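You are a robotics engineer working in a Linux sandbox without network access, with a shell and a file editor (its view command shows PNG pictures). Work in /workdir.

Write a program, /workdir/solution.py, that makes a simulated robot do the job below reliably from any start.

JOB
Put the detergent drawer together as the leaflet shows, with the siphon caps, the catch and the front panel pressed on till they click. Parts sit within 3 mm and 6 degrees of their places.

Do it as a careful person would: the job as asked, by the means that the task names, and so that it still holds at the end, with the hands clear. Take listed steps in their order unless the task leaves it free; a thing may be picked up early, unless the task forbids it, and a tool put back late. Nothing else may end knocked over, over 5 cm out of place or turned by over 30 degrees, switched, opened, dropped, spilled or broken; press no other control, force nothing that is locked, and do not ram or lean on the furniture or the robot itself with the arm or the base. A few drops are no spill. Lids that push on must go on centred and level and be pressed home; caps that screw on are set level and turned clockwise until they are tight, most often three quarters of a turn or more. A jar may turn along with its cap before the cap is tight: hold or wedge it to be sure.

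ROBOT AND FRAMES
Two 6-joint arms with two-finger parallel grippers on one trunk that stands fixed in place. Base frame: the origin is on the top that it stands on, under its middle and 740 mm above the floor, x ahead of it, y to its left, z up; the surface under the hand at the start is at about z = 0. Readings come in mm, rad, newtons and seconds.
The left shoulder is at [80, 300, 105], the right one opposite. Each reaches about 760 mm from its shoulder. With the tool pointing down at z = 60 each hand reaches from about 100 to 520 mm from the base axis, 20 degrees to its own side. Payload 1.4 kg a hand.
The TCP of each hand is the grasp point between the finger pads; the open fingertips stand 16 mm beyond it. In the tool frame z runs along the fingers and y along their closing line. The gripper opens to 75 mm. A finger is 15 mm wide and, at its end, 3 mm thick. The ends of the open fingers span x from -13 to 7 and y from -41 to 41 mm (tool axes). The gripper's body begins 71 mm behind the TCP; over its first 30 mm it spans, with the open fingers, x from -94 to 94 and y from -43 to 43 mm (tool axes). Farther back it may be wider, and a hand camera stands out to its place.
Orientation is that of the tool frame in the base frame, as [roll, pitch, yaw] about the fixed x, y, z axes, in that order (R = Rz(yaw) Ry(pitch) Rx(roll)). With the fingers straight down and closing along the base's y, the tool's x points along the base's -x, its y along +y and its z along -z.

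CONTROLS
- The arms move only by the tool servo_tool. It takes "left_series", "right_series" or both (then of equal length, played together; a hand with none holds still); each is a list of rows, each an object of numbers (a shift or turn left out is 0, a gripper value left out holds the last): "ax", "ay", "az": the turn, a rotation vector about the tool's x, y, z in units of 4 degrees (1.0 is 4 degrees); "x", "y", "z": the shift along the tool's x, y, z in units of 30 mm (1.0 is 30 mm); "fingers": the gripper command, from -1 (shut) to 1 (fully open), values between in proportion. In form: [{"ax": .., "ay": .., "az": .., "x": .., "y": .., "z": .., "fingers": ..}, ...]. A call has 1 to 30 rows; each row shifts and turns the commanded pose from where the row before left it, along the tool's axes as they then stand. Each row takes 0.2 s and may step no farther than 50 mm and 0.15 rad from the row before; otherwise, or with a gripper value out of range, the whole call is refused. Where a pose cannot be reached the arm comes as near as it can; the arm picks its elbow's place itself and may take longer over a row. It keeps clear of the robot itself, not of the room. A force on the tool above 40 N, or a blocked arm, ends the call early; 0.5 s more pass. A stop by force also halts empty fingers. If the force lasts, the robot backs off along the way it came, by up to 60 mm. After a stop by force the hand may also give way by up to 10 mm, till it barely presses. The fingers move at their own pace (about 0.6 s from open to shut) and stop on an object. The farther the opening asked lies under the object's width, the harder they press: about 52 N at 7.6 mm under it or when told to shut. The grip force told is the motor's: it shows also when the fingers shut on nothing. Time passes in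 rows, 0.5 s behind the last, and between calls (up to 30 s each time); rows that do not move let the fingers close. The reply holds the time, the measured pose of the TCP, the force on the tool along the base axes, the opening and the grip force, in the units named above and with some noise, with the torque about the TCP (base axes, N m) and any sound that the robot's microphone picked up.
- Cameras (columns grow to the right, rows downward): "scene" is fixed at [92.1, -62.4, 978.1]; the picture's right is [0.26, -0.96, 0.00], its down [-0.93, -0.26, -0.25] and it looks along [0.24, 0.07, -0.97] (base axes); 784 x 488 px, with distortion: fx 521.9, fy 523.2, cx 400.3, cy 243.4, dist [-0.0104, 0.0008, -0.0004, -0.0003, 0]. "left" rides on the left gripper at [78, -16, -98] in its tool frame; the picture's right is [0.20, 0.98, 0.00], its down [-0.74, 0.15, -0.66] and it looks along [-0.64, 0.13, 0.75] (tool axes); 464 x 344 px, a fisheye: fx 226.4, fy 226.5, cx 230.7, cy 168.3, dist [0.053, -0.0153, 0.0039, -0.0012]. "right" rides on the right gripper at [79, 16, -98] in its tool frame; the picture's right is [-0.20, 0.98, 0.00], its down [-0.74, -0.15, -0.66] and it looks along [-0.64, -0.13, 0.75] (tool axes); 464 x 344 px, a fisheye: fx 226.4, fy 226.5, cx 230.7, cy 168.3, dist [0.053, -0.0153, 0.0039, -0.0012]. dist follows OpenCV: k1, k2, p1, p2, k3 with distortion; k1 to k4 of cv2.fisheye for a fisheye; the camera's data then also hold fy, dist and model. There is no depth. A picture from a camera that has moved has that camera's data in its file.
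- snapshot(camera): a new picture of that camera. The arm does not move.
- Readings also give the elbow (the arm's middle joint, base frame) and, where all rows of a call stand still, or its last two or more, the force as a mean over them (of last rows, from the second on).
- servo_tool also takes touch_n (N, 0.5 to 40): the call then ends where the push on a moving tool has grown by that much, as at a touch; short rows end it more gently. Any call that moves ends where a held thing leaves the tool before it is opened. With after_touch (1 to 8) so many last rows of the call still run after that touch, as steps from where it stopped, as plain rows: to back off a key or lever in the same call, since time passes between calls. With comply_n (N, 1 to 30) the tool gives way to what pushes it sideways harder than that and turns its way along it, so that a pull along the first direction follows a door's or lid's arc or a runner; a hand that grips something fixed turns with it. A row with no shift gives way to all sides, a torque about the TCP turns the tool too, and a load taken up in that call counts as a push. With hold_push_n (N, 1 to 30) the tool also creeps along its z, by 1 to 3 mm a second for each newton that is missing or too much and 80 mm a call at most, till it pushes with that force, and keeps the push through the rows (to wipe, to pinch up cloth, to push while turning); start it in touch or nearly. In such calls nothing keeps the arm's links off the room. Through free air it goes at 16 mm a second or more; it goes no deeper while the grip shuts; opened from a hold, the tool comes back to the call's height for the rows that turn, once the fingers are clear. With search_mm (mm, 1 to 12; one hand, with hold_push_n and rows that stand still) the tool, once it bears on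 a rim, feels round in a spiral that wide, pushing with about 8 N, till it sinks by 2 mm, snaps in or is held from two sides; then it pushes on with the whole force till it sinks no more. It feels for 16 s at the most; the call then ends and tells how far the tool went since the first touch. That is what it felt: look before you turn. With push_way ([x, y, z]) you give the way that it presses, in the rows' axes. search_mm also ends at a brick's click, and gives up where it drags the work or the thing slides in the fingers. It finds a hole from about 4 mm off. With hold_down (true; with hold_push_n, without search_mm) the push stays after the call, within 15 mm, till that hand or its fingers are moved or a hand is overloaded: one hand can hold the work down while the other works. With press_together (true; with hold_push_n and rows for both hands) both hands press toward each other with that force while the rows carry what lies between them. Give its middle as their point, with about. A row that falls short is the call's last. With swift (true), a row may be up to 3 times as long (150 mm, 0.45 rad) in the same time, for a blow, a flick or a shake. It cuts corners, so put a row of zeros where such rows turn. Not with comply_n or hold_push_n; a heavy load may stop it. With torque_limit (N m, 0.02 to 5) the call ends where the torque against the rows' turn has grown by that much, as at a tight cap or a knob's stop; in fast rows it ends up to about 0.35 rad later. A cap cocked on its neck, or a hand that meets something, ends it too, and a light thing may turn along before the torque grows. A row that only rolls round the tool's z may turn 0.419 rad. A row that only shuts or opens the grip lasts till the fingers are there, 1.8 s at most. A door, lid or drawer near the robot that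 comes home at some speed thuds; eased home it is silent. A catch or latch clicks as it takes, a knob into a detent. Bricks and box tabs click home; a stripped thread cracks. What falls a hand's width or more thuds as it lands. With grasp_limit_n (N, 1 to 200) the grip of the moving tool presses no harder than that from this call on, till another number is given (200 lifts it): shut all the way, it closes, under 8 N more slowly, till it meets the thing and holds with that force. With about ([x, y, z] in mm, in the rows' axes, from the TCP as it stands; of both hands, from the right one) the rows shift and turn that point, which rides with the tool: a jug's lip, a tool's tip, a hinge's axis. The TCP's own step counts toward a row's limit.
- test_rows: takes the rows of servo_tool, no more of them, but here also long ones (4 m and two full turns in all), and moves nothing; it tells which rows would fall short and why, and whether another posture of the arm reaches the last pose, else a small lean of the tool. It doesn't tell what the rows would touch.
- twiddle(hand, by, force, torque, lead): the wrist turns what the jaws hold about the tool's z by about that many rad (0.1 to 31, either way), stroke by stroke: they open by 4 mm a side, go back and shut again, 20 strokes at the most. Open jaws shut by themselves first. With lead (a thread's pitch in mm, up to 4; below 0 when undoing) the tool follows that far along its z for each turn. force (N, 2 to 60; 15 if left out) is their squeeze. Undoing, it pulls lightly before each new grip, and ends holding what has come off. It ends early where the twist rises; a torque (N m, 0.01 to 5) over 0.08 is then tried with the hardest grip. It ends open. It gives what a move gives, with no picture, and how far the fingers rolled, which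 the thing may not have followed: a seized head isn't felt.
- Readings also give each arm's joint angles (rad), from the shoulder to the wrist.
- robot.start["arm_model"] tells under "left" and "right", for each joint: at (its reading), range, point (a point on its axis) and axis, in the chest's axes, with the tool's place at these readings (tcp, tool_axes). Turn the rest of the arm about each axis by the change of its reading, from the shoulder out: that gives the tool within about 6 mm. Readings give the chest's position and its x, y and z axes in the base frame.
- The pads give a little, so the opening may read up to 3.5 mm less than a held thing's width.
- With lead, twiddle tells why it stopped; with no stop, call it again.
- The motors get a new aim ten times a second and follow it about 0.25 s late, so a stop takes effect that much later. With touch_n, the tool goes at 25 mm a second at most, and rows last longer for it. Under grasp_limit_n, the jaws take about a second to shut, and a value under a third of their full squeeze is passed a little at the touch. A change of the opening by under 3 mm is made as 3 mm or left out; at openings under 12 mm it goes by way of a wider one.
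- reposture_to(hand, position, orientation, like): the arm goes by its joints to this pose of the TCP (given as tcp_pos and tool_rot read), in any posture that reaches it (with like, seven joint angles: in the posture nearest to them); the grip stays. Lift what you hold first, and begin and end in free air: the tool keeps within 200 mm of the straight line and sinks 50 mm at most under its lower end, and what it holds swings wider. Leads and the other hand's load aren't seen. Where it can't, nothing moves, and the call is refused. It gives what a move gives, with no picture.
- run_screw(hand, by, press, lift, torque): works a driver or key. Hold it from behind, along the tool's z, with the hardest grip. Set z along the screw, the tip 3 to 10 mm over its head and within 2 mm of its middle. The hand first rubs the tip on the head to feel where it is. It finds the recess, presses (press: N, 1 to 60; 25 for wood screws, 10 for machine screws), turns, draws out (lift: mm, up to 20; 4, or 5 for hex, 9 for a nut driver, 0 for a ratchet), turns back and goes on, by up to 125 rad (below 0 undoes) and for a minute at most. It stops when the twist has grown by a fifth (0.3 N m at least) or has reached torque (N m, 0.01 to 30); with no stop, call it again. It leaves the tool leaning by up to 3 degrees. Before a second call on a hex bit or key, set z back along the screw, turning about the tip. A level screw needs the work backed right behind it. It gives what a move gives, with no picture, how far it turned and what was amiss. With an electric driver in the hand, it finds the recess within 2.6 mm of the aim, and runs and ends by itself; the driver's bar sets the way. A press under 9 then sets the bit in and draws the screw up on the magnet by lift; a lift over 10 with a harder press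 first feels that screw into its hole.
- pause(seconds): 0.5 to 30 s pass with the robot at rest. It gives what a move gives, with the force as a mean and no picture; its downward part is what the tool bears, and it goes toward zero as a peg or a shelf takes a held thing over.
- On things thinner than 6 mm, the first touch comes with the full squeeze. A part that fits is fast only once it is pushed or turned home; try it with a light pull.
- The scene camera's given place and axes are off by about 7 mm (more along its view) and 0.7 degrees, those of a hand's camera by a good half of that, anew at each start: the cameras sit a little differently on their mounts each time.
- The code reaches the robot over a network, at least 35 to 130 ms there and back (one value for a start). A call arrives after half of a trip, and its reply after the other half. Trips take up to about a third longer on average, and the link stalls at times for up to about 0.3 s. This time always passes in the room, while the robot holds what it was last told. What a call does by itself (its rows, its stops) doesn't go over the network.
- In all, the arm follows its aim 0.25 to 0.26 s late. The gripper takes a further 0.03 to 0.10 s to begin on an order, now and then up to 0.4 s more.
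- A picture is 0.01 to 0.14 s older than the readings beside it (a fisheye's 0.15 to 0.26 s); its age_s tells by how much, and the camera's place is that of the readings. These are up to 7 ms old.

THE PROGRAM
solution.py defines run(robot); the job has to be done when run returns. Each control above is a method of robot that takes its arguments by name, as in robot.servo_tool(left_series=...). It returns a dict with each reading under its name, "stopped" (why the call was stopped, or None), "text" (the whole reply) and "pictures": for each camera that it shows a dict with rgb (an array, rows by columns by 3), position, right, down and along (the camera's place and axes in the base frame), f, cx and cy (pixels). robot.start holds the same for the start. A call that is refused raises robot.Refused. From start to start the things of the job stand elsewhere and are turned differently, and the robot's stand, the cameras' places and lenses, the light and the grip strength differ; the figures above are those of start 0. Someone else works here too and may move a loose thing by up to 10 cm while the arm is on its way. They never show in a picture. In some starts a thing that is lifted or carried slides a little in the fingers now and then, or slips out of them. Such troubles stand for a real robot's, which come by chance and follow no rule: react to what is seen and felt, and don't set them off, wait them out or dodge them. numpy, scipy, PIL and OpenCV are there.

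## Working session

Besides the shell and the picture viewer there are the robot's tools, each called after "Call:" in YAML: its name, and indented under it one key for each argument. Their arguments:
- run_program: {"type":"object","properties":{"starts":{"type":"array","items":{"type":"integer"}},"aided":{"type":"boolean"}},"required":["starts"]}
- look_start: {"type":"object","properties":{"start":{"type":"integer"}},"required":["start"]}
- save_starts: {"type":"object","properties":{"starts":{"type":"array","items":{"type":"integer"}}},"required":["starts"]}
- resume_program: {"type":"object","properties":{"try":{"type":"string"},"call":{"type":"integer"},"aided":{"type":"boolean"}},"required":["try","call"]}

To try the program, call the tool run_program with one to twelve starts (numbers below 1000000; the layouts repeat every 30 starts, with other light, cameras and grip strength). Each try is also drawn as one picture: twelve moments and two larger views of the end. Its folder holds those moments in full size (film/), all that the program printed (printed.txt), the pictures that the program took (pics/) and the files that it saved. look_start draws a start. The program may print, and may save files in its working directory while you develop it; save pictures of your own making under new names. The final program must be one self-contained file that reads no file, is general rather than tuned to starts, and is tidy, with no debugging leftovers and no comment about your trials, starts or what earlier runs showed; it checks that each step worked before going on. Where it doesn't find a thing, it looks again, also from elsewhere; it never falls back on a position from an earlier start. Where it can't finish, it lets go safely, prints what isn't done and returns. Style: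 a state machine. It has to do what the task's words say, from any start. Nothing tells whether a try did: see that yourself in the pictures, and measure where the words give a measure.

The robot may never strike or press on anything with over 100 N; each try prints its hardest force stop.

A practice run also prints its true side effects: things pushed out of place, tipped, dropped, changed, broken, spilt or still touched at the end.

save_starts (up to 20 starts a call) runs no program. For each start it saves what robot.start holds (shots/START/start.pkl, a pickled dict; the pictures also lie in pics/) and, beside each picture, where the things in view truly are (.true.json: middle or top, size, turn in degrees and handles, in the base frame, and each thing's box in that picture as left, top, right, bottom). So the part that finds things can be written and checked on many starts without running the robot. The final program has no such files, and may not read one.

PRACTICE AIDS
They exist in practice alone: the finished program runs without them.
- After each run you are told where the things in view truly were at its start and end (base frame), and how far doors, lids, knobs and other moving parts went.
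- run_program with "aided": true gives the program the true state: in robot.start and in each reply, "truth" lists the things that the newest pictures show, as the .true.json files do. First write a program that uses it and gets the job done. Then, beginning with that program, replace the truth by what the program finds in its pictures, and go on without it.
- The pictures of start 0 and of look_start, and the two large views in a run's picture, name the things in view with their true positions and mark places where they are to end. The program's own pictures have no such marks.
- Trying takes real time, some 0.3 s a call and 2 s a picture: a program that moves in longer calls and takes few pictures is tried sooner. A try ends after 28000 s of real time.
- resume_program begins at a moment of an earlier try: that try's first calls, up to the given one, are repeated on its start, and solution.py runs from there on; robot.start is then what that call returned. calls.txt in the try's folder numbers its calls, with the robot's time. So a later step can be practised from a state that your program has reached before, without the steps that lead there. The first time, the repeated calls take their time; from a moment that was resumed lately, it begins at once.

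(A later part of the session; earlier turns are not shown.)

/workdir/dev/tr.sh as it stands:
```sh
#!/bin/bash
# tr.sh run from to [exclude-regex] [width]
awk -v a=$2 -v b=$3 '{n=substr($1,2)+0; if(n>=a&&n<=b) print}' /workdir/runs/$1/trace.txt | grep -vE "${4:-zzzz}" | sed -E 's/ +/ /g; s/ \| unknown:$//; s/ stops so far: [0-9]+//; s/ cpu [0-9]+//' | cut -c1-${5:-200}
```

Call:
run_program:
  starts: [156,157,158,159,160,161,162,163,164,165,166,167]
  aided: true

```text
start 156: the program ran to its end; ended at 846 s after 416 calls; force stops 0; side effects: none; picture: runs/022_start156/film.png
truly, at the start (base frame, mm): detergent drawer middle [330.0, 193.0, 23.0], turned -99.0 degrees; softener cup middle [543.0, -14.0, 28.0], turned -118.0 degrees; bleach cup middle [393.0, 356.0, 28.0], turned -177.0 degrees; tablet basket middle [546.0, 416.0, 28.0], turned 98.0 degrees; liquid gate middle [398.0, -110.0, 37.0], turned -90.0 degrees; siphon cap middle [272.0, 34.0, 34.0], turned -69.0 degrees; siphon cap middle [541.0, 114.0, 14.0], turned -121.0 degrees; release catch middle [384.0, 28.0, 14.0], turned -99.0 degrees; drawer front panel middle [296.0, 456.0, 36.0], turned -103.0 degrees; detergent drawer leaflet middle [710.0, 165.0, 133.0], turned -91.0 degrees
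truly, at the end (base frame, mm): detergent drawer middle [336.0, 194.0, 23.0], turned -98.0 degrees; softener cup middle [270.0, 167.0, 32.0], turned -99.0 degrees; bleach cup middle [357.0, 154.0, 32.0], turned -98.0 degrees; tablet basket middle [264.0, 234.0, 32.0], turned 82.0 degrees; liquid gate middle [392.0, 215.0, 35.0], turned -164.0 degrees; siphon cap middle [270.0, 167.0, 43.0], turned -100.0 degrees; siphon cap middle [357.0, 154.0, 43.0], turned 138.0 degrees; release catch middle [421.0, 145.0, 48.0], turned -98.0 degrees; drawer front panel middle [211.0, 212.0, 36.0], turned -98.0 degrees
drops {'gate': ('carry', 0.9169748427188376), 'first cap': ('carry', 0.5901722015838244)}
[126 246s] DROP gate carry [423. 164. 124.]
halted: left arm: dropped on purpose
[128 248s] recover gate cpu 29
[128 248s] lose gate cpu 29
[129 250s] search gate cpu 29
[143 285s] search gate cpu 37
[157 325s] search gate cpu 46
[174 374s] search gate cpu 53
[189 415s] search gate cpu 61
[203 454s] give_up gate cpu 68
[316 658s] DROP first cap carry [497.  63. 117.]
halted: left arm: dropped on purpose
[318 661s] recover first cap cpu 89
[318 661s] lose first cap cpu 89
[319 663s] search first cap cpu 89
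[412 832s] finish second cap cpu 110
not done: gate
[415 846s] plans/taps panel:1/7 catch:1/0 basket:1/0 bleach:1/0 softener:1/0 first:3/0 second:1/0

start 157: the program ran to its end; ended at 1074 s after 542 calls; force stops 0; side effects: none; picture: runs/022_start157/film.png
truly, at the start (base frame, mm): detergent drawer middle [338.0, 124.0, 23.0], turned -115.0 degrees; softener cup middle [529.0, -113.0, 28.0], turned -17.0 degrees; bleach cup middle [483.0, 324.0, 28.0], turned 125.0 degrees; tablet basket middle [388.0, 293.0, 28.0], turned -85.0 degrees; liquid gate middle [398.0, -210.0, 37.0], turned -90.0 degrees; siphon cap middle [333.0, -92.0, 34.0], turned -82.0 degrees; siphon cap middle [457.0, -117.0, 34.0], turned -82.0 degrees; release catch middle [402.0, -60.0, 10.0], turned -46.0 degrees; drawer front panel middle [219.0, 373.0, 15.0], turned -30.0 degrees; detergent drawer leaflet middle [689.0, 29.0, 133.0], turned -89.0 degrees
truly, at the end (base frame, mm): detergent drawer middle [343.0, 120.0, 23.0], turned -115.0 degrees; softener cup middle [272.0, 114.0, 32.0], turned 65.0 degrees; bleach cup middle [351.0, 76.0, 32.0], turned 65.0 degrees; tablet basket middle [286.0, 180.0, 32.0], turned 65.0 degrees; liquid gate middle [374.0, -83.0, 5.0], turned -102.0 degrees; siphon cap middle [351.0, 76.0, 43.0], turned -42.0 degrees; siphon cap middle [272.0, 114.0, 43.0], turned -24.0 degrees; release catch middle [411.0, 48.0, 48.0], turned -115.0 degrees; drawer front panel middle [229.0, 174.0, 36.0], turned -115.0 degrees
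drops {'panel': ('lift', 0.5265543094999976), 'gate': ('carry', 0.6743716941347928), 'first cap': ('lift', 0.7964194940589638), 'second cap': ('lift', 0.8280962139765384)}
[24 67s] DROP panel lift [237. 368.  87.]
halted: left arm: dropped on purpose
[26 70s] recover panel cpu 18
[26 70s] lose panel cpu 18
[27 72s] search panel cpu 18
halted: left arm: stopped in row 7 (left hand): the held thing left the tool; the commanded pose is now the measured one
[38 95s] recover panel cpu 23
[38 95s] lose panel cpu 23
[39 96s] search panel cpu 23
[216 414s] search gate cpu 53
[235 458s] DROP gate carry [443. -75. 128.]
halted: right arm: dropped on purpose
[237 461s] recover gate cpu 59
[237 461s] lose gate cpu 59
[238 462s] search gate cpu 59
[242 473s] inspect gate cpu 62
[244 483s] sweep gate cpu 65
[253 510s] inspect gate cpu 66
[255 514s] inspect gate cpu 69
[257 519s] sweep gate cpu 72
[264 542s] inspect gate cpu 73
[266 547s] inspect gate cpu 76
[268 553s] sweep gate cpu 78
[275 578s] inspect gate cpu 80
[277 582s] inspect gate cpu 82
[279 589s] sweep gate cpu 84
[286 611s] inspect gate cpu 86
[288 615s] inspect gate cpu 89
[290 620s] sweep gate cpu 91
[297 642s] inspect gate cpu 93
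[299 645s] give_up gate cpu 93
[411 834s] DROP first cap lift [ 317. -103.  105.]
halted: right arm: dropped on purpose
[413 836s] recover first cap cpu 108
[413 836s] lose first cap cpu 108
[414 838s] search first cap cpu 108
[496 996s] DROP second cap lift [ 446. -135.  105.]
halted: right arm: dropped on purpose
[498 999s] recover second cap cpu 141
[498 999s] lose second cap cpu 141
[499 1001s] search second cap cpu 141
[539 1065s] finish second cap cpu 146
not done: gate
[541 1074s] plans/taps panel:5/3 catch:3/0 basket:1/0 bleach:1/0 softener:1/0 first:3/2 second:2/0

start 158: the program ran to its end; ended at 1210 s after 597 calls; force stops 0; side effects: none; picture: runs/022_start158/film.png
truly, at the start (base frame, mm): detergent drawer middle [357.0, -302.0, 23.0], turned -101.0 degrees; softener cup middle [140.0, -440.0, 28.0], turned 176.0 degrees; bleach cup middle [347.0, -146.0, 28.0], turned -99.0 degrees; tablet basket middle [546.0, -98.0, 28.0], turned -49.0 degrees; liquid gate middle [398.0, -610.0, 37.0], turned -90.0 degrees; siphon cap middle [201.0, -534.0, 14.0], turned -88.0 degrees; siphon cap middle [473.0, -448.0, 34.0], turned -80.0 degrees; release catch middle [292.0, -443.0, 14.0], turned -114.0 degrees; drawer front panel middle [197.0, -90.0, 15.0], turned 135.0 degrees
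truly, at the end (base frame, mm): detergent drawer middle [369.0, -305.0, 23.0], turned -101.0 degrees; softener cup middle [302.0, -329.0, 32.0], turned -101.0 degrees; bleach cup middle [388.0, -346.0, 32.0], turned 79.0 degrees; tablet basket middle [300.0, -260.0, 32.0], turned -101.0 degrees; liquid gate middle [398.0, -627.0, 37.0], turned -90.0 degrees; siphon cap middle [302.0, -329.0, 43.0], turned 26.0 degrees; siphon cap middle [388.0, -346.0, 43.0], turned 1.0 degrees; release catch middle [452.0, -358.0, 48.0], turned 79.0 degrees; drawer front panel middle [246.0, -280.0, 36.0], turned -101.0 degrees
drops {'panel': ('lift', 0.36263753722530623), 'gate': ('lift', 0.6475342027098658), 'basket': ('lift', 0.5973917590868992), 'first cap': ('carry', 0.7611614428777418), 'second cap': ('lift', 0.8199691565132352)}
[21 63s] DROP panel lift [198. -94.  41.]
halted: left arm: dropped on purpose
[23 66s] recover panel cpu 22
[23 66s] lose panel cpu 22
[24 68s] search panel cpu 22
halted: left arm: stopped in row 8 (left hand): the held thing left the tool; the commanded pose is now the measured one
[35 94s] recover panel cpu 27
[35 94s] lose panel cpu 27
[36 96s] search panel cpu 27
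[63 157s] inspect panel cpu 35
[167 349s] DROP gate lift [ 384. -623.   86.]
halted: right arm: dropped on purpose
[169 352s] recover gate cpu 50
[169 352s] lose gate cpu 50
[170 354s] search gate cpu 50
[184 386s] search gate cpu 55
[199 424s] search gate cpu 59
[214 462s] search gate cpu 63
[228 498s] search gate cpu 68
[243 538s] give_up gate cpu 72
[254 556s] DROP basket lift [ 548. -114.   80.]
halted: right arm: dropped on purpose
[256 559s] recover basket cpu 73
[256 559s] lose basket cpu 73
[257 561s] search basket cpu 73
[379 770s] DROP first cap carry [ 371. -381.  136.]
halted: right arm: dropped on purpose
[381 773s] recover first cap cpu 90
[381 773s] lose first cap cpu 90
[382 775s] search first cap cpu 90
[384 779s] sweep first cap cpu 94
[393 806s] inspect first cap cpu 95
[395 809s] inspect first cap cpu 99
[397 816s] sweep first cap cpu 103
[406 839s] inspect first cap cpu 103
[408 843s] inspect first cap cpu 107
[410 850s] sweep first cap cpu 109
[419 873s] inspect first cap cpu 111
[421 877s] inspect first cap cpu 114
[423 882s] sweep first cap cpu 116
[432 906s] inspect first cap cpu 117
[526 1084s] DROP second cap lift [ 187. -542.   88.]
halted: right arm: dropped on purpose
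[528 1086s] recover second cap cpu 148
[528 1086s] lose second cap cpu 148
[529 1088s] search second cap cpu 148
[593 1196s] finish second cap cpu 159
not done: gate
[596 1210s] plans/taps panel:5/7 catch:1/0 basket:2/0 bleach:1/0 softener:1/0 first:11/0 second:3/0

start 159: the program ran to its end; ended at 853 s after 478 calls; force stops 0; side effects: none; picture: runs/022_start159/film.png
truly, at the start (base frame, mm): detergent drawer middle [315.0, -23.0, 23.0], turned -91.0 degrees; softener cup middle [516.0, 41.0, 28.0], turned -145.0 degrees; bleach cup middle [373.0, 253.0, 28.0], turned -85.0 degrees; tablet basket middle [149.0, 182.0, 28.0], turned -45.0 degrees; liquid gate middle [398.0, -310.0, 37.0], turned -90.0 degrees; siphon cap middle [194.0, -182.0, 34.0], turned -96.0 degrees; siphon cap middle [352.0, -228.0, 34.0], turned -67.0 degrees; release catch middle [263.0, -130.0, 14.0], turned -70.0 degrees; drawer front panel middle [362.0, 145.0, 15.0], turned 170.0 degrees; detergent drawer leaflet middle [707.0, 22.0, 133.0], turned -90.0 degrees
truly, at the end (base frame, mm): detergent drawer middle [323.0, -28.0, 23.0], turned -92.0 degrees; softener cup middle [261.0, -62.0, 32.0], turned -92.0 degrees; bleach cup middle [348.0, -65.0, 32.0], turned -92.0 degrees; tablet basket middle [248.0, 4.0, 32.0], turned -93.0 degrees; liquid gate middle [389.0, -1.0, 35.0], turned -92.0 degrees; siphon cap middle [261.0, -62.0, 43.0], turned -67.0 degrees; siphon cap middle [348.0, -65.0, 43.0], turned -68.0 degrees; release catch middle [414.0, -68.0, 48.0], turned -91.0 degrees; drawer front panel middle [198.0, -23.0, 36.0], turned -92.0 degrees
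drops {'gate': ('lift', 0.6084555145569738), 'softener cup': ('carry', 0.5028362001776363)}
[175 327s] DROP gate lift [ 403. -303.   84.]
halted: right arm: dropped on purpose
[177 330s] recover gate cpu 48
[177 330s] lose gate cpu 48
[178 331s] search gate cpu 48
[180 337s] inspect gate cpu 51
[340 593s] DROP softener cup carry [412. -11. 130.]
halted: left arm: dropped on purpose
[342 595s] recover softener cup cpu 78
[342 595s] lose softener cup cpu 78
[343 597s] search softener cup cpu 78
[474 838s] finish second cap cpu 112
[477 853s] plans/taps panel:3/3 catch:1/2 gate:5/0 basket:1/0 bleach:1/0 softener:3/0 first:1/0 second:1/0

start 160: the program ran to its end; ended at 1043 s after 518 calls; force stops 0; side effects: none; picture: runs/022_start160/film.png
truly, at the start (base frame, mm): detergent drawer middle [266.0, 41.0, 23.0], turned -83.0 degrees; softener cup middle [329.0, -123.0, 28.0], turned 47.0 degrees; bleach cup middle [496.0, 89.0, 28.0], turned -63.0 degrees; tablet basket middle [434.0, 263.0, 28.0], turned 104.0 degrees; liquid gate middle [398.0, -310.0, 37.0], turned -90.0 degrees; siphon cap middle [217.0, -228.0, 34.0], turned -112.0 degrees; siphon cap middle [438.0, -221.0, 14.0], turned -134.0 degrees; release catch middle [452.0, -52.0, 10.0], turned 35.0 degrees; drawer front panel middle [298.0, 280.0, 36.0], turned -67.0 degrees; detergent drawer leaflet middle [669.0, -64.0, 133.0], turned -85.0 degrees
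truly, at the end (base frame, mm): detergent drawer middle [268.0, 44.0, 23.0], turned -83.0 degrees; softener cup middle [211.0, 0.0, 32.0], turned -83.0 degrees; bleach cup middle [299.0, 12.0, 32.0], turned -83.0 degrees; tablet basket middle [188.0, 63.0, 32.0], turned 97.0 degrees; liquid gate middle [398.0, -305.0, 37.0], turned -90.0 degrees; siphon cap middle [211.0, 0.0, 43.0], turned 76.0 degrees; siphon cap middle [299.0, 12.0, 43.0], turned -72.0 degrees; release catch middle [364.0, 19.0, 48.0], turned -82.0 degrees; drawer front panel middle [143.0, 28.0, 36.0], turned -83.0 degrees
drops {'catch': ('lift', 0.5113473396786903), 'gate': ('lift', 0.6920570491521859), 'softener cup': ('lift', 0.41468781699110074)}
[14 60s] inspect panel cpu 29
[66 170s] DROP catch lift [452. -53.  56.]
halted: right arm: dropped on purpose
[68 172s] recover catch cpu 43
[68 172s] lose catch cpu 43
[69 175s] search catch cpu 43
[185 379s] DROP gate lift [ 396. -313.   99.]
halted: right arm: dropped on purpose
[187 382s] recover gate cpu 58
[187 382s] lose gate cpu 58
[188 383s] search gate cpu 58
[205 434s] search gate cpu 64
[221 477s] search gate cpu 68
[238 523s] search gate cpu 73
[253 563s] search gate cpu 78
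[268 604s] give_up gate cpu 83
[348 737s] DROP softener cup lift [ 328. -124.   66.]
halted: right arm: dropped on purpose
[350 740s] recover softener cup cpu 94
[350 740s] lose softener cup cpu 94
[351 742s] search softener cup cpu 94
[515 1032s] finish second cap cpu 122
not done: gate
[517 1043s] plans/taps panel:2/3 catch:4/0 basket:1/0 bleach:1/0 softener:2/0 first:3/0 second:1/0

start 161: the program ran to its end; ended at 1443 s after 730 calls; force stops 0; side effects: none; picture: runs/022_start161/film.png
truly, at the start (base frame, mm): detergent drawer middle [362.0, 6.0, 23.0], turned -88.0 degrees; softener cup middle [535.0, -203.0, 28.0], turned 155.0 degrees; bleach cup middle [509.0, 238.0, 28.0], turned -153.0 degrees; tablet basket middle [416.0, 146.0, 28.0], turned -27.0 degrees; liquid gate middle [398.0, -310.0, 37.0], turned -90.0 degrees; siphon cap middle [315.0, -287.0, 34.0], turned -127.0 degrees; siphon cap middle [487.0, -109.0, 34.0], turned -95.0 degrees; release catch middle [432.0, -162.0, 14.0], turned -83.0 degrees; drawer front panel middle [266.0, 251.0, 15.0], turned 64.0 degrees; detergent drawer leaflet middle [700.0, 22.0, 133.0], turned -89.0 degrees
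truly, at the end (base frame, mm): detergent drawer middle [364.0, 2.0, 23.0], turned -88.0 degrees; softener cup middle [304.0, -36.0, 32.0], turned 92.0 degrees; bleach cup middle [392.0, -33.0, 32.0], turned 92.0 degrees; tablet basket middle [286.0, 29.0, 32.0], turned -87.0 degrees; liquid gate middle [402.0, -327.0, 37.0], turned -90.0 degrees; siphon cap middle [304.0, -36.0, 43.0], turned -76.0 degrees; siphon cap middle [392.0, -33.0, 43.0], turned -61.0 degrees; release catch middle [457.0, -31.0, 48.0], turned -88.0 degrees; drawer front panel middle [239.0, -3.0, 36.0], turned -88.0 degrees
drops {'catch': ('lift', 0.4436050776786394), 'gate': ('lift', 0.8972629629421678), 'bleach cup': ('carry', 0.4012019478184548), 'softener cup': ('lift', 0.7155522192551323), 'first cap': ('lift', 0.44984620743787584)}
halted: left arm: stopped in row 8 (left hand): the held thing left the tool; the commanded pose is now the measured one
[45 102s] recover panel cpu 21
[45 102s] lose panel cpu 21
[46 104s] search panel cpu 21
[161 323s] DROP catch lift [ 454. -161.   50.]
halted: right arm: dropped on purpose
[163 326s] recover catch cpu 43
[163 326s] lose catch cpu 43
[164 328s] search catch cpu 43
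halted: left arm: it fell short
[249 496s] recover catch cpu 62
[250 500s] inspect catch cpu 62
[318 621s] push catch cpu 70
[343 668s] DROP gate lift [ 422. -307.  113.]
halted: right arm: dropped on purpose
[345 671s] recover gate cpu 72
[345 671s] lose gate cpu 72
[346 673s] search gate cpu 72
[360 708s] search gate cpu 77
[375 745s] search gate cpu 83
[390 791s] search gate cpu 90
[406 844s] inspect gate cpu 99
[408 849s] search gate cpu 100
[423 886s] give_up gate cpu 105
[472 975s] DROP bleach cup carry [503. 165. 131.]
halted: left arm: dropped on purpose
[474 978s] recover bleach cup cpu 111
[474 978s] lose bleach cup cpu 111
[475 979s] search bleach cup cpu 111
[566 1148s] DROP softener cup lift [ 557. -199.   87.]
halted: right arm: dropped on purpose
[568 1150s] recover softener cup cpu 125
[568 1150s] lose softener cup cpu 125
[569 1152s] search softener cup cpu 126
[620 1243s] DROP first cap lift [ 509. -106.   71.]
halted: right arm: dropped on purpose
[622 1246s] recover first cap cpu 134
[622 1246s] lose first cap cpu 134
[623 1247s] search first cap cpu 134
[727 1431s] finish second cap cpu 150
not done: gate
[729 1443s] plans/taps panel:6/3 catch:6/0 basket:1/0 bleach:4/0 softener:2/0 first:3/0 second:1/0

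start 162: the program ran to its end; ended at 1471 s after 696 calls; force stops 0; side effects: none; picture: runs/022_start162/film.png
truly, at the start (base frame, mm): detergent drawer middle [316.0, 167.0, 23.0], turned -88.0 degrees; softener cup middle [228.0, -3.0, 28.0], turned -44.0 degrees; bleach cup middle [503.0, 45.0, 28.0], turned 7.0 degrees; tablet basket middle [452.0, 392.0, 28.0], turned -100.0 degrees; liquid gate middle [398.0, -110.0, 37.0], turned -90.0 degrees; siphon cap middle [350.0, -18.0, 34.0], turned -122.0 degrees; siphon cap middle [422.0, -15.0, 14.0], turned -80.0 degrees; release catch middle [320.0, 51.0, 10.0], turned 165.0 degrees; drawer front panel middle [207.0, 377.0, 15.0], turned -42.0 degrees; detergent drawer leaflet middle [689.0, 178.0, 133.0], turned -86.0 degrees
truly, at the end (base frame, mm): detergent drawer middle [319.0, 168.0, 23.0], turned -89.0 degrees; softener cup middle [258.0, 131.0, 32.0], turned -89.0 degrees; bleach cup middle [347.0, 133.0, 32.0], turned 91.0 degrees; tablet basket middle [242.0, 197.0, 32.0], turned 90.0 degrees; siphon cap middle [347.0, 133.0, 43.0], turned 21.0 degrees; siphon cap middle [258.0, 131.0, 43.0], turned 72.0 degrees; release catch middle [412.0, 133.0, 48.0], turned 90.0 degrees; drawer front panel middle [194.0, 167.0, 36.0], turned -89.0 degrees
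drops {'panel': ('carry', 0.7987156022366355), 'catch': ('carry', 0.6634393223164219), 'gate': ('lift', 0.8420187323318691)}
[66 159s] DROP panel carry [303. 350. 164.]
halted: left arm: dropped on purpose
[68 162s] recover panel cpu 31
[68 162s] lose panel cpu 31
[69 163s] search panel cpu 31
[216 443s] DROP catch carry [293. -41. 117.]
halted: right arm: dropped on purpose
[218 446s] recover catch cpu 56
[218 446s] lose catch cpu 56
[219 448s] search catch cpu 56
[337 686s] DROP gate lift [ 408. -109.  111.]
halted: left arm: dropped on purpose
[339 689s] recover gate cpu 84
[339 689s] lose gate cpu 84
[340 691s] search gate cpu 84
[354 728s] search gate cpu 90
[368 764s] search gate cpu 97
[383 802s] search gate cpu 103
[398 846s] search gate cpu 110
[413 886s] give_up gate cpu 116
[652 1376s] inspect second cap cpu 196
[656 1386s] inspect second cap cpu 198
[693 1459s] finish second cap cpu 215
not done: gate
[695 1470s] plans/taps panel:6/7 catch:5/0 basket:1/0 bleach:1/0 softener:1/0 first:1/0 second:8/0

start 163: the program ran to its end; ended at 980 s after 530 calls; force stops 0; side effects: none; picture: runs/022_start163/film.png
truly, at the start (base frame, mm): detergent drawer middle [375.0, -26.0, 23.0], turned 83.0 degrees; softener cup middle [566.0, -292.0, 28.0], turned -127.0 degrees; bleach cup middle [384.0, 314.0, 28.0], turned -145.0 degrees; tablet basket middle [104.0, 98.0, 28.0], turned 94.0 degrees; liquid gate middle [398.0, -310.0, 37.0], turned -90.0 degrees; siphon cap middle [172.0, -248.0, 14.0], turned -101.0 degrees; siphon cap middle [489.0, -183.0, 34.0], turned -125.0 degrees; release catch middle [411.0, -154.0, 10.0], turned 55.0 degrees; drawer front panel middle [304.0, 112.0, 15.0], turned -5.0 degrees; detergent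 drawer leaflet middle [670.0, 112.0, 133.0], turned -86.0 degrees
truly, at the end (base frame, mm): detergent drawer middle [369.0, -24.0, 23.0], turned 85.0 degrees; softener cup middle [432.0, 6.0, 32.0], turned -95.0 degrees; bleach cup middle [345.0, 15.0, 32.0], turned 85.0 degrees; tablet basket middle [442.0, -60.0, 32.0], turned -94.0 degrees; liquid gate middle [301.0, -48.0, 35.0], turned 85.0 degrees; siphon cap middle [345.0, 15.0, 43.0], turned 23.0 degrees; siphon cap middle [432.0, 6.0, 43.0], turned 122.0 degrees; release catch middle [280.0, 21.0, 48.0], turned -95.0 degrees; drawer front panel middle [494.0, -35.0, 36.0], turned 85.0 degrees
drops {'panel': ('lift', 0.39263083815342104), 'bleach cup': ('lift', 0.39170262769379915), 'softener cup': ('lift', 0.8315338323160613)}
[25 64s] DROP panel lift [298. 111.  53.]
halted: left arm: dropped on purpose
[27 67s] recover panel cpu 18
[27 67s] lose panel cpu 18
[28 70s] search panel cpu 18
halted: left arm: stopped in row 8 (left hand): the held thing left the tool; the commanded pose is now the measured one
[41 98s] recover panel cpu 24
[41 98s] lose panel cpu 24
[42 100s] search panel cpu 24
halted: left arm: stopped in row 8 (left hand): the held thing left the tool; the commanded pose is now the measured one
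[53 127s] recover panel cpu 29
[53 127s] lose panel cpu 29
[54 128s] search panel cpu 29
halted: left arm: stopped in row 7 (left hand): the held thing left the tool; the commanded pose is now the measured one
[89 200s] recover panel cpu 36
[89 200s] lose panel cpu 36
[90 202s] search panel cpu 36
[266 525s]   NO ROUTE right
[317 609s] DROP bleach cup lift [378. 312.  69.]
halted: left arm: dropped on purpose
[319 612s] recover bleach cup cpu 65
[319 612s] lose bleach cup cpu 65
[320 614s] search bleach cup cpu 65
[378 708s] DROP softener cup lift [ 555. -296.  100.]
halted: right arm: dropped on purpose
[380 710s] recover softener cup cpu 73
[380 710s] lose softener cup cpu 73
[381 712s] search softener cup cpu 73
[526 965s] finish second cap cpu 99
[529 980s] plans/taps panel:7/3 catch:2/0 gate:1/0 basket:2/0 bleach:2/1 softener:2/0 first:2/2 second:1/0

start 164: the program ran to its end; ended at 1317 s after 650 calls; force stops 0; side effects: none; picture: runs/022_start164/film.png
truly, at the start (base frame, mm): detergent drawer middle [392.0, 6.0, 23.0], turned -79.0 degrees; softener cup middle [172.0, -202.0, 28.0], turned 9.0 degrees; bleach cup middle [559.0, 273.0, 28.0], turned 63.0 degrees; tablet basket middle [381.0, 256.0, 28.0], turned -45.0 degrees; liquid gate middle [398.0, -310.0, 37.0], turned -90.0 degrees; siphon cap middle [271.0, -220.0, 34.0], turned -105.0 degrees; siphon cap middle [523.0, -171.0, 14.0], turned 3.0 degrees; release catch middle [369.0, -124.0, 10.0], turned -30.0 degrees; drawer front panel middle [196.0, 237.0, 36.0], turned -99.0 degrees; detergent drawer leaflet middle [690.0, 3.0, 133.0], turned -89.0 degrees
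truly, at the end (base frame, mm): detergent drawer middle [398.0, 12.0, 23.0], turned -78.0 degrees; softener cup middle [346.0, -36.0, 32.0], turned 102.0 degrees; bleach cup middle [432.0, -18.0, 32.0], turned 102.0 degrees; tablet basket middle [318.0, 25.0, 32.0], turned 102.0 degrees; liquid gate middle [402.0, -315.0, 37.0], turned -90.0 degrees; siphon cap middle [346.0, -36.0, 43.0], turned -78.0 degrees; siphon cap middle [432.0, -18.0, 43.0], turned 163.0 degrees; release catch middle [496.0, -5.0, 48.0], turned 102.0 degrees; drawer front panel middle [275.0, -14.0, 36.0], turned -78.0 degrees
drops {'panel': ('lift', 0.8004721436527746), 'catch': ('carry', 0.6602625901960458), 'gate': ('lift', 0.7508295065936441), 'basket': ('carry', 0.44054267450835616), 'softener cup': ('lift', 0.4942922177931611)}
halted: left arm: stopped in row 8 (left hand): the held thing left the tool; the commanded pose is now the measured one
[33 82s] recover panel cpu 27
[33 82s] lose panel cpu 27
[34 84s] search panel cpu 27
[41 115s] inspect panel cpu 36
[53 140s] DROP panel lift [216. 231. 107.]
halted: left arm: dropped on purpose
[55 143s] recover panel cpu 42
[55 143s] lose panel cpu 42
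[56 145s] search panel cpu 42
halted: left arm: stopped in row 7 (left hand): the held thing left the tool; the commanded pose is now the measured one
[74 191s] recover panel cpu 49
[74 191s] lose panel cpu 49
[75 193s] search panel cpu 49
[187 429s] DROP catch carry [446. -51. 121.]
halted: right arm: dropped on purpose
[189 432s] recover catch cpu 87
[189 432s] lose catch cpu 87
[190 433s] search catch cpu 87
[303 630s] DROP gate lift [ 407. -312.  102.]
halted: right arm: dropped on purpose
[305 633s] recover gate cpu 106
[305 633s] lose gate cpu 106
[306 635s] search gate cpu 106
[323 684s] inspect gate cpu 115
[325 690s] search gate cpu 115
[339 724s] inspect gate cpu 124
[343 738s] inspect gate cpu 129
[345 744s] search gate cpu 130
[359 780s] search gate cpu 135
[375 823s] give_up gate cpu 141
[389 852s] DROP basket carry [363. 201. 125.]
halted: left arm: dropped on purpose
[391 855s] recover basket cpu 143
[391 855s] lose basket cpu 143
[392 857s] search basket cpu 143
[512 1081s] DROP softener cup lift [ 176. -205.   66.]
halted: right arm: dropped on purpose
[514 1084s] recover softener cup cpu 160
[514 1084s] lose softener cup cpu 160
[515 1085s] search softener cup cpu 160
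[646 1302s] finish second cap cpu 179
not done: gate
[649 1317s] plans/taps panel:8/3 catch:5/1 basket:4/0 bleach:1/0 softener:2/0 first:2/0 second:1/0

start 165: the program ran to its end; ended at 1528 s after 825 calls; force stops 0; side effects: none; picture: runs/022_start165/film.png
truly, at the start (base frame, mm): detergent drawer middle [315.0, 155.0, 23.0], turned -97.0 degrees; softener cup middle [496.0, -23.0, 28.0], turned -2.0 degrees; bleach cup middle [497.0, 451.0, 28.0], turned -88.0 degrees; tablet basket middle [355.0, 288.0, 28.0], turned -93.0 degrees; liquid gate middle [398.0, -160.0, 37.0], turned -90.0 degrees; siphon cap middle [341.0, -147.0, 34.0], turned -86.0 degrees; siphon cap middle [416.0, -34.0, 14.0], turned 149.0 degrees; release catch middle [487.0, 168.0, 10.0], turned 64.0 degrees; drawer front panel middle [315.0, 368.0, 15.0], turned 170.0 degrees; detergent drawer leaflet middle [677.0, 172.0, 133.0], turned -97.0 degrees
truly, at the end (base frame, mm): detergent drawer middle [322.0, 157.0, 23.0], turned -97.0 degrees; softener cup middle [257.0, 128.0, 32.0], turned 83.0 degrees; bleach cup middle [344.0, 117.0, 32.0], turned -97.0 degrees; tablet basket middle [250.0, 196.0, 32.0], turned 82.0 degrees; liquid gate middle [399.0, -181.0, 37.0], turned -90.0 degrees; siphon cap middle [344.0, 117.0, 43.0], turned -131.0 degrees; siphon cap middle [257.0, 128.0, 43.0], turned 146.0 degrees; release catch middle [408.0, 109.0, 48.0], turned 82.0 degrees; drawer front panel middle [197.0, 173.0, 36.0], turned -97.0 degrees
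drops {'gate': ('lift', 0.5292560591354816), 'bleach cup': ('lift', 0.7879779378834559), 'softener cup': ('lift', 0.43718764034507074), 'first cap': ('lift', 0.36557871198423453)}
[226 424s] DROP gate lift [ 395. -158.   80.]
halted: left arm: dropped on purpose
[228 427s] recover gate cpu 53
[228 427s] lose gate cpu 53
[229 429s] search gate cpu 53
[243 465s] search gate cpu 58
[258 502s] search gate cpu 63
[273 546s] search gate cpu 67
[288 589s] search gate cpu 73
[301 625s] inspect gate cpu 81
[303 631s] give_up gate cpu 81
[346 716s] DROP bleach cup lift [495. 455. 101.]
halted: left arm: dropped on purpose
[348 720s] recover bleach cup cpu 87
[348 720s] lose bleach cup cpu 87
[349 721s] search bleach cup cpu 87
[513 950s] put_away bleach cup cpu 106
[624 1154s] DROP softener cup lift [492. -23.  61.]
halted: left arm: dropped on purpose
[626 1157s] recover softener cup cpu 125
[626 1157s] lose softener cup cpu 125
[627 1159s] search softener cup cpu 125
[681 1254s] DROP first cap lift [ 335. -149.   56.]
halted: left arm: dropped on purpose
[683 1256s] recover first cap cpu 135
[683 1256s] lose first cap cpu 135
[684 1258s] search first cap cpu 135
[821 1514s] finish second cap cpu 165
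not done: gate
[824 1528s] plans/taps panel:3/3 catch:4/1 basket:1/0 bleach:8/0 softener:2/0 first:3/0 second:2/0

start 166: the program ran to its end; ended at 1005 s after 532 calls; force stops 0; side effects: none; picture: runs/022_start166/film.png
truly, at the start (base frame, mm): detergent drawer middle [360.0, 192.0, 23.0], turned -94.0 degrees; softener cup middle [504.0, -45.0, 28.0], turned 70.0 degrees; bleach cup middle [399.0, 514.0, 28.0], turned -162.0 degrees; tablet basket middle [418.0, 390.0, 28.0], turned -91.0 degrees; liquid gate middle [348.0, -110.0, 37.0], turned -90.0 degrees; siphon cap middle [286.0, -73.0, 14.0], turned -39.0 degrees; siphon cap middle [477.0, 24.0, 34.0], turned -102.0 degrees; release catch middle [408.0, -6.0, 10.0], turned 112.0 degrees; drawer front panel middle [238.0, 435.0, 15.0], turned 74.0 degrees; detergent drawer leaflet middle [621.0, 253.0, 133.0], turned -90.0 degrees
truly, at the end (base frame, mm): detergent drawer middle [367.0, 190.0, 23.0], turned -94.0 degrees; softener cup middle [303.0, 157.0, 32.0], turned 86.0 degrees; bleach cup middle [392.0, 152.0, 32.0], turned 86.0 degrees; tablet basket middle [292.0, 224.0, 32.0], turned 87.0 degrees; liquid gate middle [433.0, 215.0, 35.0], turned -94.0 degrees; siphon cap middle [303.0, 157.0, 43.0], turned 72.0 degrees; siphon cap middle [392.0, 152.0, 43.0], turned -83.0 degrees; release catch middle [456.0, 148.0, 48.0], turned -94.0 degrees; drawer front panel middle [242.0, 198.0, 36.0], turned -94.0 degrees
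drops {'softener cup': ('carry', 0.5185255563202873), 'first cap': ('carry', 0.8677244894655998)}
halted: left arm: stopped in row 12 (left hand): the held thing left the tool; the commanded pose is now the measured one
[308 581s] recover softener cup cpu 59
[308 581s] lose softener cup cpu 59
[309 583s] search softener cup cpu 59
[324 613s] DROP softener cup carry [421.  53. 142.]
halted: left arm: dropped on purpose
[326 616s] recover softener cup cpu 63
[326 616s] lose softener cup cpu 63
[327 618s] search softener cup cpu 63
[387 727s] DROP first cap carry [437.  60. 145.]
halted: right arm: dropped on purpose
[389 730s] recover first cap cpu 74
[389 730s] lose first cap cpu 74
[390 732s] search first cap cpu 74
[529 994s] finish second cap cpu 107
[531 1005s] plans/taps panel:3/3 catch:3/0 gate:1/0 basket:1/0 bleach:1/0 softener:3/0 first:4/0 second:2/0

start 167: the program ran to its end; ended at 1211 s after 540 calls; force stops 0; side effects: none; picture: runs/022_start167/film.png
truly, at the start (base frame, mm): detergent drawer middle [227.0, 69.0, 23.0], turned -115.0 degrees; softener cup middle [217.0, -124.0, 28.0], turned 18.0 degrees; bleach cup middle [453.0, 237.0, 28.0], turned -106.0 degrees; tablet basket middle [358.0, 301.0, 28.0], turned -81.0 degrees; liquid gate middle [298.0, -260.0, 37.0], turned -90.0 degrees; siphon cap middle [109.0, -98.0, 14.0], turned 104.0 degrees; siphon cap middle [333.0, -146.0, 34.0], turned -79.0 degrees; release catch middle [284.0, -102.0, 14.0], turned -94.0 degrees; drawer front panel middle [222.0, 325.0, 36.0], turned -98.0 degrees; detergent drawer leaflet middle [534.0, -86.0, 133.0], turned -96.0 degrees
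truly, at the end (base frame, mm): detergent drawer middle [227.0, 69.0, 23.0], turned -115.0 degrees; softener cup middle [155.0, 61.0, 32.0], turned -115.0 degrees; bleach cup middle [236.0, 24.0, 32.0], turned 65.0 degrees; tablet basket middle [170.0, 127.0, 32.0], turned -114.0 degrees; liquid gate middle [302.0, -207.0, 35.0], turned -90.0 degrees; siphon cap middle [155.0, 61.0, 43.0], turned -174.0 degrees; siphon cap middle [236.0, 24.0, 43.0], turned 11.0 degrees; release catch middle [295.0, -3.0, 48.0], turned 66.0 degrees; drawer front panel middle [222.0, 325.0, 36.0], turned -98.0 degrees
drops {'panel': ('lift', 0.72098858409316), 'gate': ('lift', 0.6834664813014832), 'bleach cup': ('carry', 0.47904551852147564), 'first cap': ('lift', 0.7451419944073321)}
[20 71s] inspect panel cpu 28
[22 80s] search panel cpu 32
[34 121s] inspect panel cpu 47
[38 135s] inspect panel cpu 55
[42 149s] inspect panel cpu 63
[46 164s] inspect panel cpu 70
[50 178s] inspect panel cpu 77
[52 186s] search panel cpu 80
[64 227s] inspect panel cpu 95
[68 240s] inspect panel cpu 101
[70 246s] give_up panel cpu 104
[121 343s] DROP gate lift [ 309. -263.   88.]
halted: right arm: dropped on purpose
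[123 346s] recover gate cpu 111
[123 346s] lose gate cpu 111
[124 347s] search gate cpu 111
[139 394s] search gate cpu 125
[154 443s] search gate cpu 139
[170 494s] search gate cpu 148
[184 530s] search gate cpu 153
[200 575s] give_up gate cpu 158
[256 675s] DROP bleach cup carry [368. 164. 130.]
halted: left arm: dropped on purpose
[258 678s] recover bleach cup cpu 166
[258 678s] lose bleach cup cpu 166
[259 679s] search bleach cup cpu 166
[385 913s] DROP first cap lift [ 342. -145.  107.]
halted: right arm: dropped on purpose
[387 916s] recover first cap cpu 185
[387 916s] lose first cap cpu 185
[388 918s] search first cap cpu 185
[536 1198s] finish second cap cpu 220
not done: panel
not done: gate
[539 1211s] plans/taps catch:1/0 basket:1/0 bleach:4/0 softener:1/0 first:4/0 second:2/0
```

```bash
cd /workdir; cat dev/t.sh; dev/t.sh 022_start167 1 70 "servo" 230 | head -90
```

```text
#!/bin/bash
# t.sh run from to [exclude]: short trace
dev/tr.sh $1 $2 $3 "${4:-look|truth}" 400 | sed -E 's/ sd \[[^]]*\]//; s/ lead \[[^]]*\]//; s/ inhand $//; s/^\[([0-9]+) [0-9]+s\]/\1/; s/servo //; s/ rows / /; s/; the commanded.*//; s/, the hardest at.*//; s/, / /g; s/\[ /[/g' | cut -c1-${5:-170}
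3 look scene fingers:0.51/62%/x7 fingers:0.59/62%/x6 | unknown: drawer leaflet panel softener cup bleach cup basket catch stand gate first cap second cap
3 vs truth
4 look left drawer:0.93/100%/x1 leaflet:0.88/51%/x8 softener:0.90/100%/x1 bleach:0.87/100%/x3 catch:0.91/94%/x0 stand:0.79/77%/x0 gate:0.85/78%/x3 first:0.70/100%/x1 second:0.65/100%/x0 | unknown: panel basket
4 vs truth drawer(-8 -3 -0 t0/0 y-117/-115) softener(-16 -2 -0 t0/0 y16/18) bleach(-0 -14 -0 t0/0 y72/-106) catch(-15 -6 -0 t0/0 y84/-94) gate(-21 -5 -0 t2/3 y89/-90) first(-17 -9 -1 t0/0 y0/-79) second(-15 2 -0 t86/86 y12/104)
5 look right drawer:0.81/97%/x9 stand:0.71/52%/x4 gate:0.81/63%/x1 softener:0.90/100%/x1 first:0.78/100%/x9 second:0.66/100%/x3 bleach:0.74/68%/x1 leaflet:0.96/55%/x23 catch:0.87/100%/x1 panel:0.53/100%/x0 basket:0.70/100%/x1
5 vs truth drawer(6 2 -0 t0/0 y-115/-115) panel(220 -1000 0 t0/0 y180/-98) softener(4 3 -0 t0/0 y17/18) bleach(8 0 -0 t0/0 y74/-106) basket(9 -1 -0 t0/0 y-82/-81) catch(5 2 -0 t0/0 y87/-94) gate(3 2 -0 t3/3 y90/-90) first(4 2 -0 t
7 look left drawer:0.94/93%/x15 softener:0.90/32%/x4 first:0.76/100%/x10 basket:0.83/48%/x3 leaflet:0.88/64%/x32 catch:0.77/100%/x1
7 vs truth drawer(8 -1 -0 t0/0 y-115/-115) softener(6 -1 -0 t0/0 y17/18) basket(11 -2 -0 t0/0 y-82/-81) catch(7 -2 -0 t0/0 y87/-94) first(6 -2 -0 t0/0 y0/-79)
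10 look right drawer:0.91/67%/x5 softener:0.87/96%/x1 stand:0.88/74%/x1 gate:0.65/77%/x1 first:0.73/100%/x17 second:0.81/94%/x3 bleach:0.79/100%/x4 leaflet:0.91/48%/x20 catch:0.67/100%/x2
10 vs truth drawer(10 -2 -0 t0/0 y-115/-115) softener(9 -2 -0 t0/0 y18/18) bleach(10 -2 -0 t0/0 y74/-106) catch(10 -2 -0 t0/0 y87/-94) gate(10 -2 -0 t3/3 y90/-90) first(9 -2 -1 t0/0 y0/-79) second(8 -2 -0 t86/86 y13/104)
12 look scene drawer:0.59/65%/x2 softener:0.66/27%/x0 stand:0.87/68%/x1 gate:0.76/77%/x1 bleach:0.55/99%/x0 second:0.68/100%/x1 first:0.71/100%/x1 basket:0.74/100%/x0 leaflet:0.83/75%/x4 panel:MISS(0.21) | unknown: panel
12 vs truth drawer(10 -2 -0 t0/0 y-115/-115) panel(231 -1001 0 t0/0 y-180/-98) softener(9 -2 -0 t0/0 y18/18) bleach(9 -2 -0 t0/0 y74/-106) basket(10 -1 -0 t0/0 y-81/-81) gate(10 -2 -0 t3/3 y90/-90) first(9 -2 -1 t0/0 y0/-79) secon
12 search
14 look right softener:0.93/100%/x1 gate:0.78/78%/x2 stand:0.67/81%/x2 first:0.65/80%/x4 leaflet:0.80/29%/x16 catch:0.73/94%/x3 | unknown: panel
14 vs truth softener(10 -2 -0 t0/0 y18/18) catch(10 -2 -0 t0/0 y87/-94) gate(11 -2 -0 t3/3 y90/-90) first(10 -1 -1 t0/0 y0/-79)
16 look right drawer:0.92/35%/x2 bleach:0.84/100%/x4 first:0.66/76%/x2 leaflet:0.93/49%/x28 | unknown: panel
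16 vs truth drawer(10 -2 -0 t0/0 y-115/-115) bleach(9 -1 -0 t0/0 y74/-106) first(11 -1 -1 t0/0 y0/-79)
18 look right stand:0.82/60%/x4 gate:0.90/44%/x1 panel:0.59/80%/x0
18 vs truth panel(278 -954 -0 t0/0 y-180/-98) gate(11 -3 -0 t3/3 y90/-90)
18 next_step
18 plan panel
18 plan panel right w 20 pad [20. -10. 65.] -30 -30 [500. -629. 36.] [383. -404. 0.]
18 reach panel
20 look right panel:MISS(0.06) | unknown: panel
20 vs truth panel(278 -954 -0 t0/0 y-180/-98)
20 inspect panel
22 look right | unknown: panel
22 vs truth
22 plan panel
22 search panel
24 look scene drawer:0.75/55%/x0 softener:0.63/28%/x1 stand:0.85/68%/x0 gate:0.77/77%/x1 bleach:0.57/98%/x0 second:0.67/100%/x1 first:0.71/100%/x1 basket:0.74/100%/x0 leaflet:0.83/74%/x3 | unknown: panel
24 vs truth drawer(10 -2 -0 t0/0 y-115/-115) softener(10 -2 -0 t0/0 y18/18) bleach(9 -1 -0 t0/0 y74/-106) basket(9 -1 -0 t0/0 y-81/-81) gate(11 -3 -0 t3/3 y90/-90) first(10 -2 -1 t0/0 y0/-79) second(9 -3 -0 t86/86 y13/104)
26 look right stand:0.81/73%/x2 gate:0.72/75%/x1 softener:0.83/25%/x2 first:0.70/65%/x2 catch:0.82/80%/x0 | unknown: panel
26 vs truth softener(10 -2 -0 t0/0 y18/18) catch(10 -2 -0 t0/0 y87/-94) gate(11 -3 -0 t3/3 y90/-90) first(10 -2 -0 t0/0 y0/-79)
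28 look right | unknown: panel
28 vs truth
30 look right gate:0.79/79%/x1 stand:0.79/84%/x1 softener:0.91/45%/x2 first:0.82/54%/x2 catch:0.76/100%/x1 | unknown: panel
30 vs truth softener(10 -2 -0 t0/0 y18/18) catch(10 -2 -0 t0/0 y87/-94) gate(11 -3 -0 t3/3 y90/-90) first(10 -2 -1 t0/0 y0/-79)
32 look right drawer:0.72/42%/x1 softener:0.79/100%/x1 stand:0.88/67%/x2 gate:0.85/40%/x3 first:0.75/100%/x11 catch:0.86/49%/x0 panel:0.72/100%/x0
32 vs truth drawer(10 -2 -0 t0/0 y-115/-115) panel(71 -999 0 t0/0 y-180/-98) softener(9 -2 -0 t0/0 y18/18) catch(10 -2 -0 t0/0 y87/-94) gate(11 -3 -0 t3/3 y90/-90) first(10 -2 -1 t0/0 y0/-79)
32 plan panel
32 plan panel right w 20 pad [-20. -10. 65.] -15 -15 [293. -674. 36.] final
32 reach panel
34 look right panel:MISS(0.10)
34 vs truth panel(71 -999 0 t0/0 y-180/-98)
34 inspect panel
36 look right leaflet:0.97/24%/x1 panel:MISS(0.09)
36 vs truth panel(71 -1000 0 t0/0 y-180/-98)
36 plan panel
36 plan panel right w 20 pad [-20. -10. 65.] -15 -15 [293. -675. 36.] final
36 reach panel
38 look right panel:MISS(0.10)
38 vs truth panel(71 -1000 0 t0/0 y-180/-98)
38 inspect panel
40 look right stand:0.89/39%/x1 leaflet:0.95/57%/x9 panel:MISS(0.02)
40 vs truth panel(70 -999 0 t0/0 y-180/-98) 
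40 plan panel
40 plan panel right w 20 pad [-20. -10. 65.] -15 -15 [292. -674. 36.] final
40 reach panel
42 look right panel:MISS(0.10)
42 vs truth panel(70 -999 0 t0/0 y-180/-98)
42 inspect panel
44 look right stand:0.85/35%/x1 gate:0.79/24%/x2 leaflet:0.96/29%/x4 panel:MISS(0.05)
44 vs truth panel(70 -1000 0 t0/0 y-180/-98) gate(11 -3 -0 t3/3 y90/-90)
44 plan panel
44 plan panel right w 20 pad [-20. -10. 65.] -15 -15 [292. -675. 36.] final
44 reach panel
46 look right panel:MISS(0.12)
46 vs truth panel(70 -1000 0 t0/0 y-180/-98)
46 inspect panel
48 look right drawer:0.47/41%/x2 stand:0.88/73%/x1 gate:0.72/77%/x0 softener:0.81/37%/x1 first:0.72/75%/x1 bleach:0.65/65%/x2 basket:0.59/75%/x1 leaflet:0.86/53%/x6 catch:0.80/100%/x2 panel:MISS(0.07)
48 vs truth drawer(9 -2 -0 t0/0 y-115/-115) panel(70 -999 0 t0/0 y-180/-98) softener(9 -2 -0 t0/0 y18/18) bleach(9 -1 -0 t0/0 y74/-106) basket(9 -2 -0 t0/0 y-81/-81) catch(10 -2 -0 t0/0 y87/-94) gate(11 -3 -0 t3/3 y90/-90) first(1
48 plan panel
48 plan panel right w 20 pad [-40. -10. 65.] -30 -30 [292. -674. 36.] final
48 reach panel
50 look right panel:MISS(0.05) | unknown: panel
50 vs truth panel(70 -999 0 t0/0 y-180/-98)
50 inspect panel
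52 look right | unknown: panel
52 vs truth
52 plan panel
52 search panel
54 look scene drawer:0.75/55%/x0 softener:0.63/27%/x0 stand:0.86/68%/x0 gate:0.77/76%/x0 bleach:0.57/97%/x0 second:0.66/100%/x1 first:0.70/100%/x2 basket:0.75/100%/x0 leaflet:0.84/74%/x2 | unknown: panel
54 vs truth drawer(9 -2 -0 t0/0 y-115/-115) softener(9 -2 -0 t0/0 y18/18) bleach(9 -1 -0 t0/0 y74/-106) basket(9 -2 -0 t0/0 y-81/-81) gate(11 -3 -0 t3/3 y90/-90) first(10 -2 -1 t0/0 y0/-79) second(8 -3 -0 t86/86 y13/104)
56 look right | unknown: panel
56 vs truth
58 look right | unknown: panel
58 vs truth
60 look right stand:0.81/84%/x1 gate:0.73/78%/x0 softener:0.86/63%/x2 first:0.76/100%/x9 catch:0.82/100%/x2 | unknown: panel
60 vs truth softener(10 -2 -0 t0/0 y18/18) catch(10 -2 -0 t0/0 y87/-94) gate(11 -3 -0 t3/3 y90/-90) first(10 -2 -1 t0/0 y0/-79)
```

```bash
cd /workdir; grep -h "plan panel\|held thing left\|DROP panel" runs/022_start{157,158,161,163,164}/trace.txt | grep -v cpu | cut -c1-150; cat dev/ov.py
```

```text
[14 45s] plan panel left w 11 pad [72. 10. 28.] +15 +15 [233. 368.  14.] [309. 325.  20.]
[24 67s] DROP panel lift [237. 368.  87.]
[29 76s] plan panel left w 11 pad [-72.  10.  28.] +15 +15 [235. 366.  14.] [278. 369.  20.]
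[38 95s]     servo l 16 rows [167.9, 406.2, 97.0] F [0.4, 1.2, -0.9] w 3.3 0.1 stopped in row 7 (left hand): the held thing left the tool; the command
[41 101s] plan panel left w 11 pad [72. 10. 28.] +0 +0 [237. 372.  14.] [318. 369.  20.]
[61 137s] plan panel left w 11 pad [72. 12. 28.] +45 -45 [300. 399.  14.] [257. 324.   0.]
[86 182s] plan panel left w 20 pad [  0. -10.  65.] +0 +0 [261. 316.  36.] final
[12 44s] plan panel left w 11 pad [72. 12. 28.] +45 -45 [197. -93.  14.] [184. -76.   0.]
[21 63s] DROP panel lift [198. -94.  41.]
[26 74s] plan panel left w 11 pad [-72.  14.  28.] +45 -45 [197. -95.  14.] [ 183. -116.    0.]
[35 94s]     servo l 13 rows [253.1, -139.5, 100.0] F [0.9, 0.3, -0.3] w 3.6 0.1 stopped in row 8 (left hand): the held thing left the tool; the comma
[38 102s] plan panel left w 11 pad [72. 12. 28.] +45 -45 [ 195. -107.   14.] [184. -76.   0.]
[60 143s] plan panel right w 20 pad [  0. -10.  65.] +0 +0 [180. -79.  36.] final
[65 162s] plan panel right w 20 pad [  0. -10.  65.] +15 +15 [180. -79.  36.] final
[12 41s] plan panel left w 11 pad [72. 10. 28.] +15 +15 [285. 250.  14.] [340. 244.  20.]
[34 82s] plan panel left w 11 pad [72. 12. 28.] +45 -45 [338. 280.  14.] [339. 245.   0.]
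[45 102s]     servo l 30 rows [262.0, 272.8, 143.8] F [-1.0, -0.2, 0.2] w 4.0 0.0 stopped in row 8 (left hand): the held thing left the tool; the comm
[48 108s] plan panel left w 11 pad [-72.  10.  28.] +15 +15 [302. 286.  14.] [251. 218.  20.]
[71 156s] plan panel left w 11 pad [72. 12. 28.] +45 -45 [218. 198.  15.] [221. 165.   0.]
[79 178s] plan panel left w 11 pad [-72.  12.  28.] +45 -45 [274. 181.  14.] [339. 245.   0.]
[105 221s] plan panel left w 20 pad [  0. -10.  65.] -15 -15 [345. 240.  36.] final
[12 41s] plan panel left w 11 pad [72. 10. 28.] +15 +15 [295. 110.  14.] [380.  84.  20.]
[25 64s] DROP panel lift [298. 111.  53.]
[30 75s] plan panel left w 11 pad [72. 10. 28.] +15 +15 [297. 111.  14.] [291. 165.  20.]
[41 98s]     servo l 14 rows [372.7, 109.8, 105.0] F [0.2, 0.9, -0.9] w 2.2 0.1 stopped in row 8 (left hand): the held thing left the tool; the comman
[44 106s] plan panel left w 11 pad [-72.  10.  28.] +15 +15 [305. 108.  14.] [420.  84.  20.]
[53 127s]     servo l 13 rows [234.9, 117.4, 104.0] F [1.1, -0.2, 0.2] w 2.6 0.1 stopped in row 8 (left hand): the held thing left the tool; the comma
[56 134s] plan panel left w 11 pad [72. 10. 28.] +30 +30 [302. 106.  14.] [291. 165.  20.]
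[79 179s] plan panel left w 11 pad [72. 14. 38.] +45 -45 [300. 200.  15.] [299. 125.   0.]
[89 200s]     servo l 13 rows [239.2, 225.9, 88.6] F [-0.4, -0.5, -0.6] w 3.3 0.0 stopped in row 7 (left hand): the held thing left the tool; the comm
[92 208s] plan panel left w 11 pad [72. 14. 38.] +45 -45 [303. 201.  14.] [299. 125.   0.]
[115 251s] plan panel right w 20 pad [  0. -10.  65.] -30 -30 [300. 117.  36.] final
[12 43s] plan panel left w 20 pad [ 20. -10.  65.] -15 -15 [183. 211.  36.] final
[19 63s] plan panel left w 20 pad [ 20. -10.  65.] -15 -15 [185. 224.  36.] final
[33 82s]     servo l 12 rows [194.6, 239.8, 126.0] F [0.1, -0.2, -1.0] w 11.5 0.0 stopped in row 8 (left hand): the held thing left the tool; the comm
[38 99s] plan panel left w 20 pad [  0. -10.  65.] -15 -15 [213. 232.  36.] final
[43 121s] plan panel left w 20 pad [  0. -10.  65.] -15 -15 [216. 232.  36.] final
[53 140s] DROP panel lift [216. 231. 107.]
[60 160s] plan panel left w 11 pad [72. 10. 28.] +15 +15 [172. 238.  15.] [251. 218.  20.]
[74 191s]     servo l 7 rows [262.5, 142.7, 57.3] F [0.7, -0.7, 2.0] w 3.8 0.2 stopped in row 7 (left hand): the held thing left the tool; the command
[79 207s] plan panel left w 11 pad [72. 12. 28.] +45 -45 [218. 206.  15.] [220. 205.   0.]
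[103 262s] plan panel left w 20 pad [  0. -10.  65.] +0 +0 [220. 188.  36.] [217. 124.   0.]
[105 273s] plan panel left w 20 pad [  0. -10.  65.] -15 -15 [220. 199.  36.] final
"ov.py run n n n ...: overlays side by side"
import sys,glob,cv2,numpy as np
d=glob.glob('/workdir/runs/'+sys.argv[1])[0]; ims=[cv2.imread('%s/ov/%04d.jpg'%(d,int(n))) for n in sys.argv[2:]]
ims=[cv2.resize(i,(928,688)) if i.shape[1]!=928 else i for i in ims]
n=2 if len(ims)<5 else 3
while len(ims)%n: ims.append(ims[0]*0)
im=np.vstack([np.hstack(ims[i:i+n]) for i in range(0,len(ims),n)])
if n==3: im=cv2.resize(im,None,fx=2/3,fy=2/3,interpolation=cv2.INTER_AREA)
cv2.imwrite('/workdir/view/a.png',im)
```

```bash
cd /workdir; python3 dev/ov.py 022_start167 4 7 12 32
```

```text
(no output)
```

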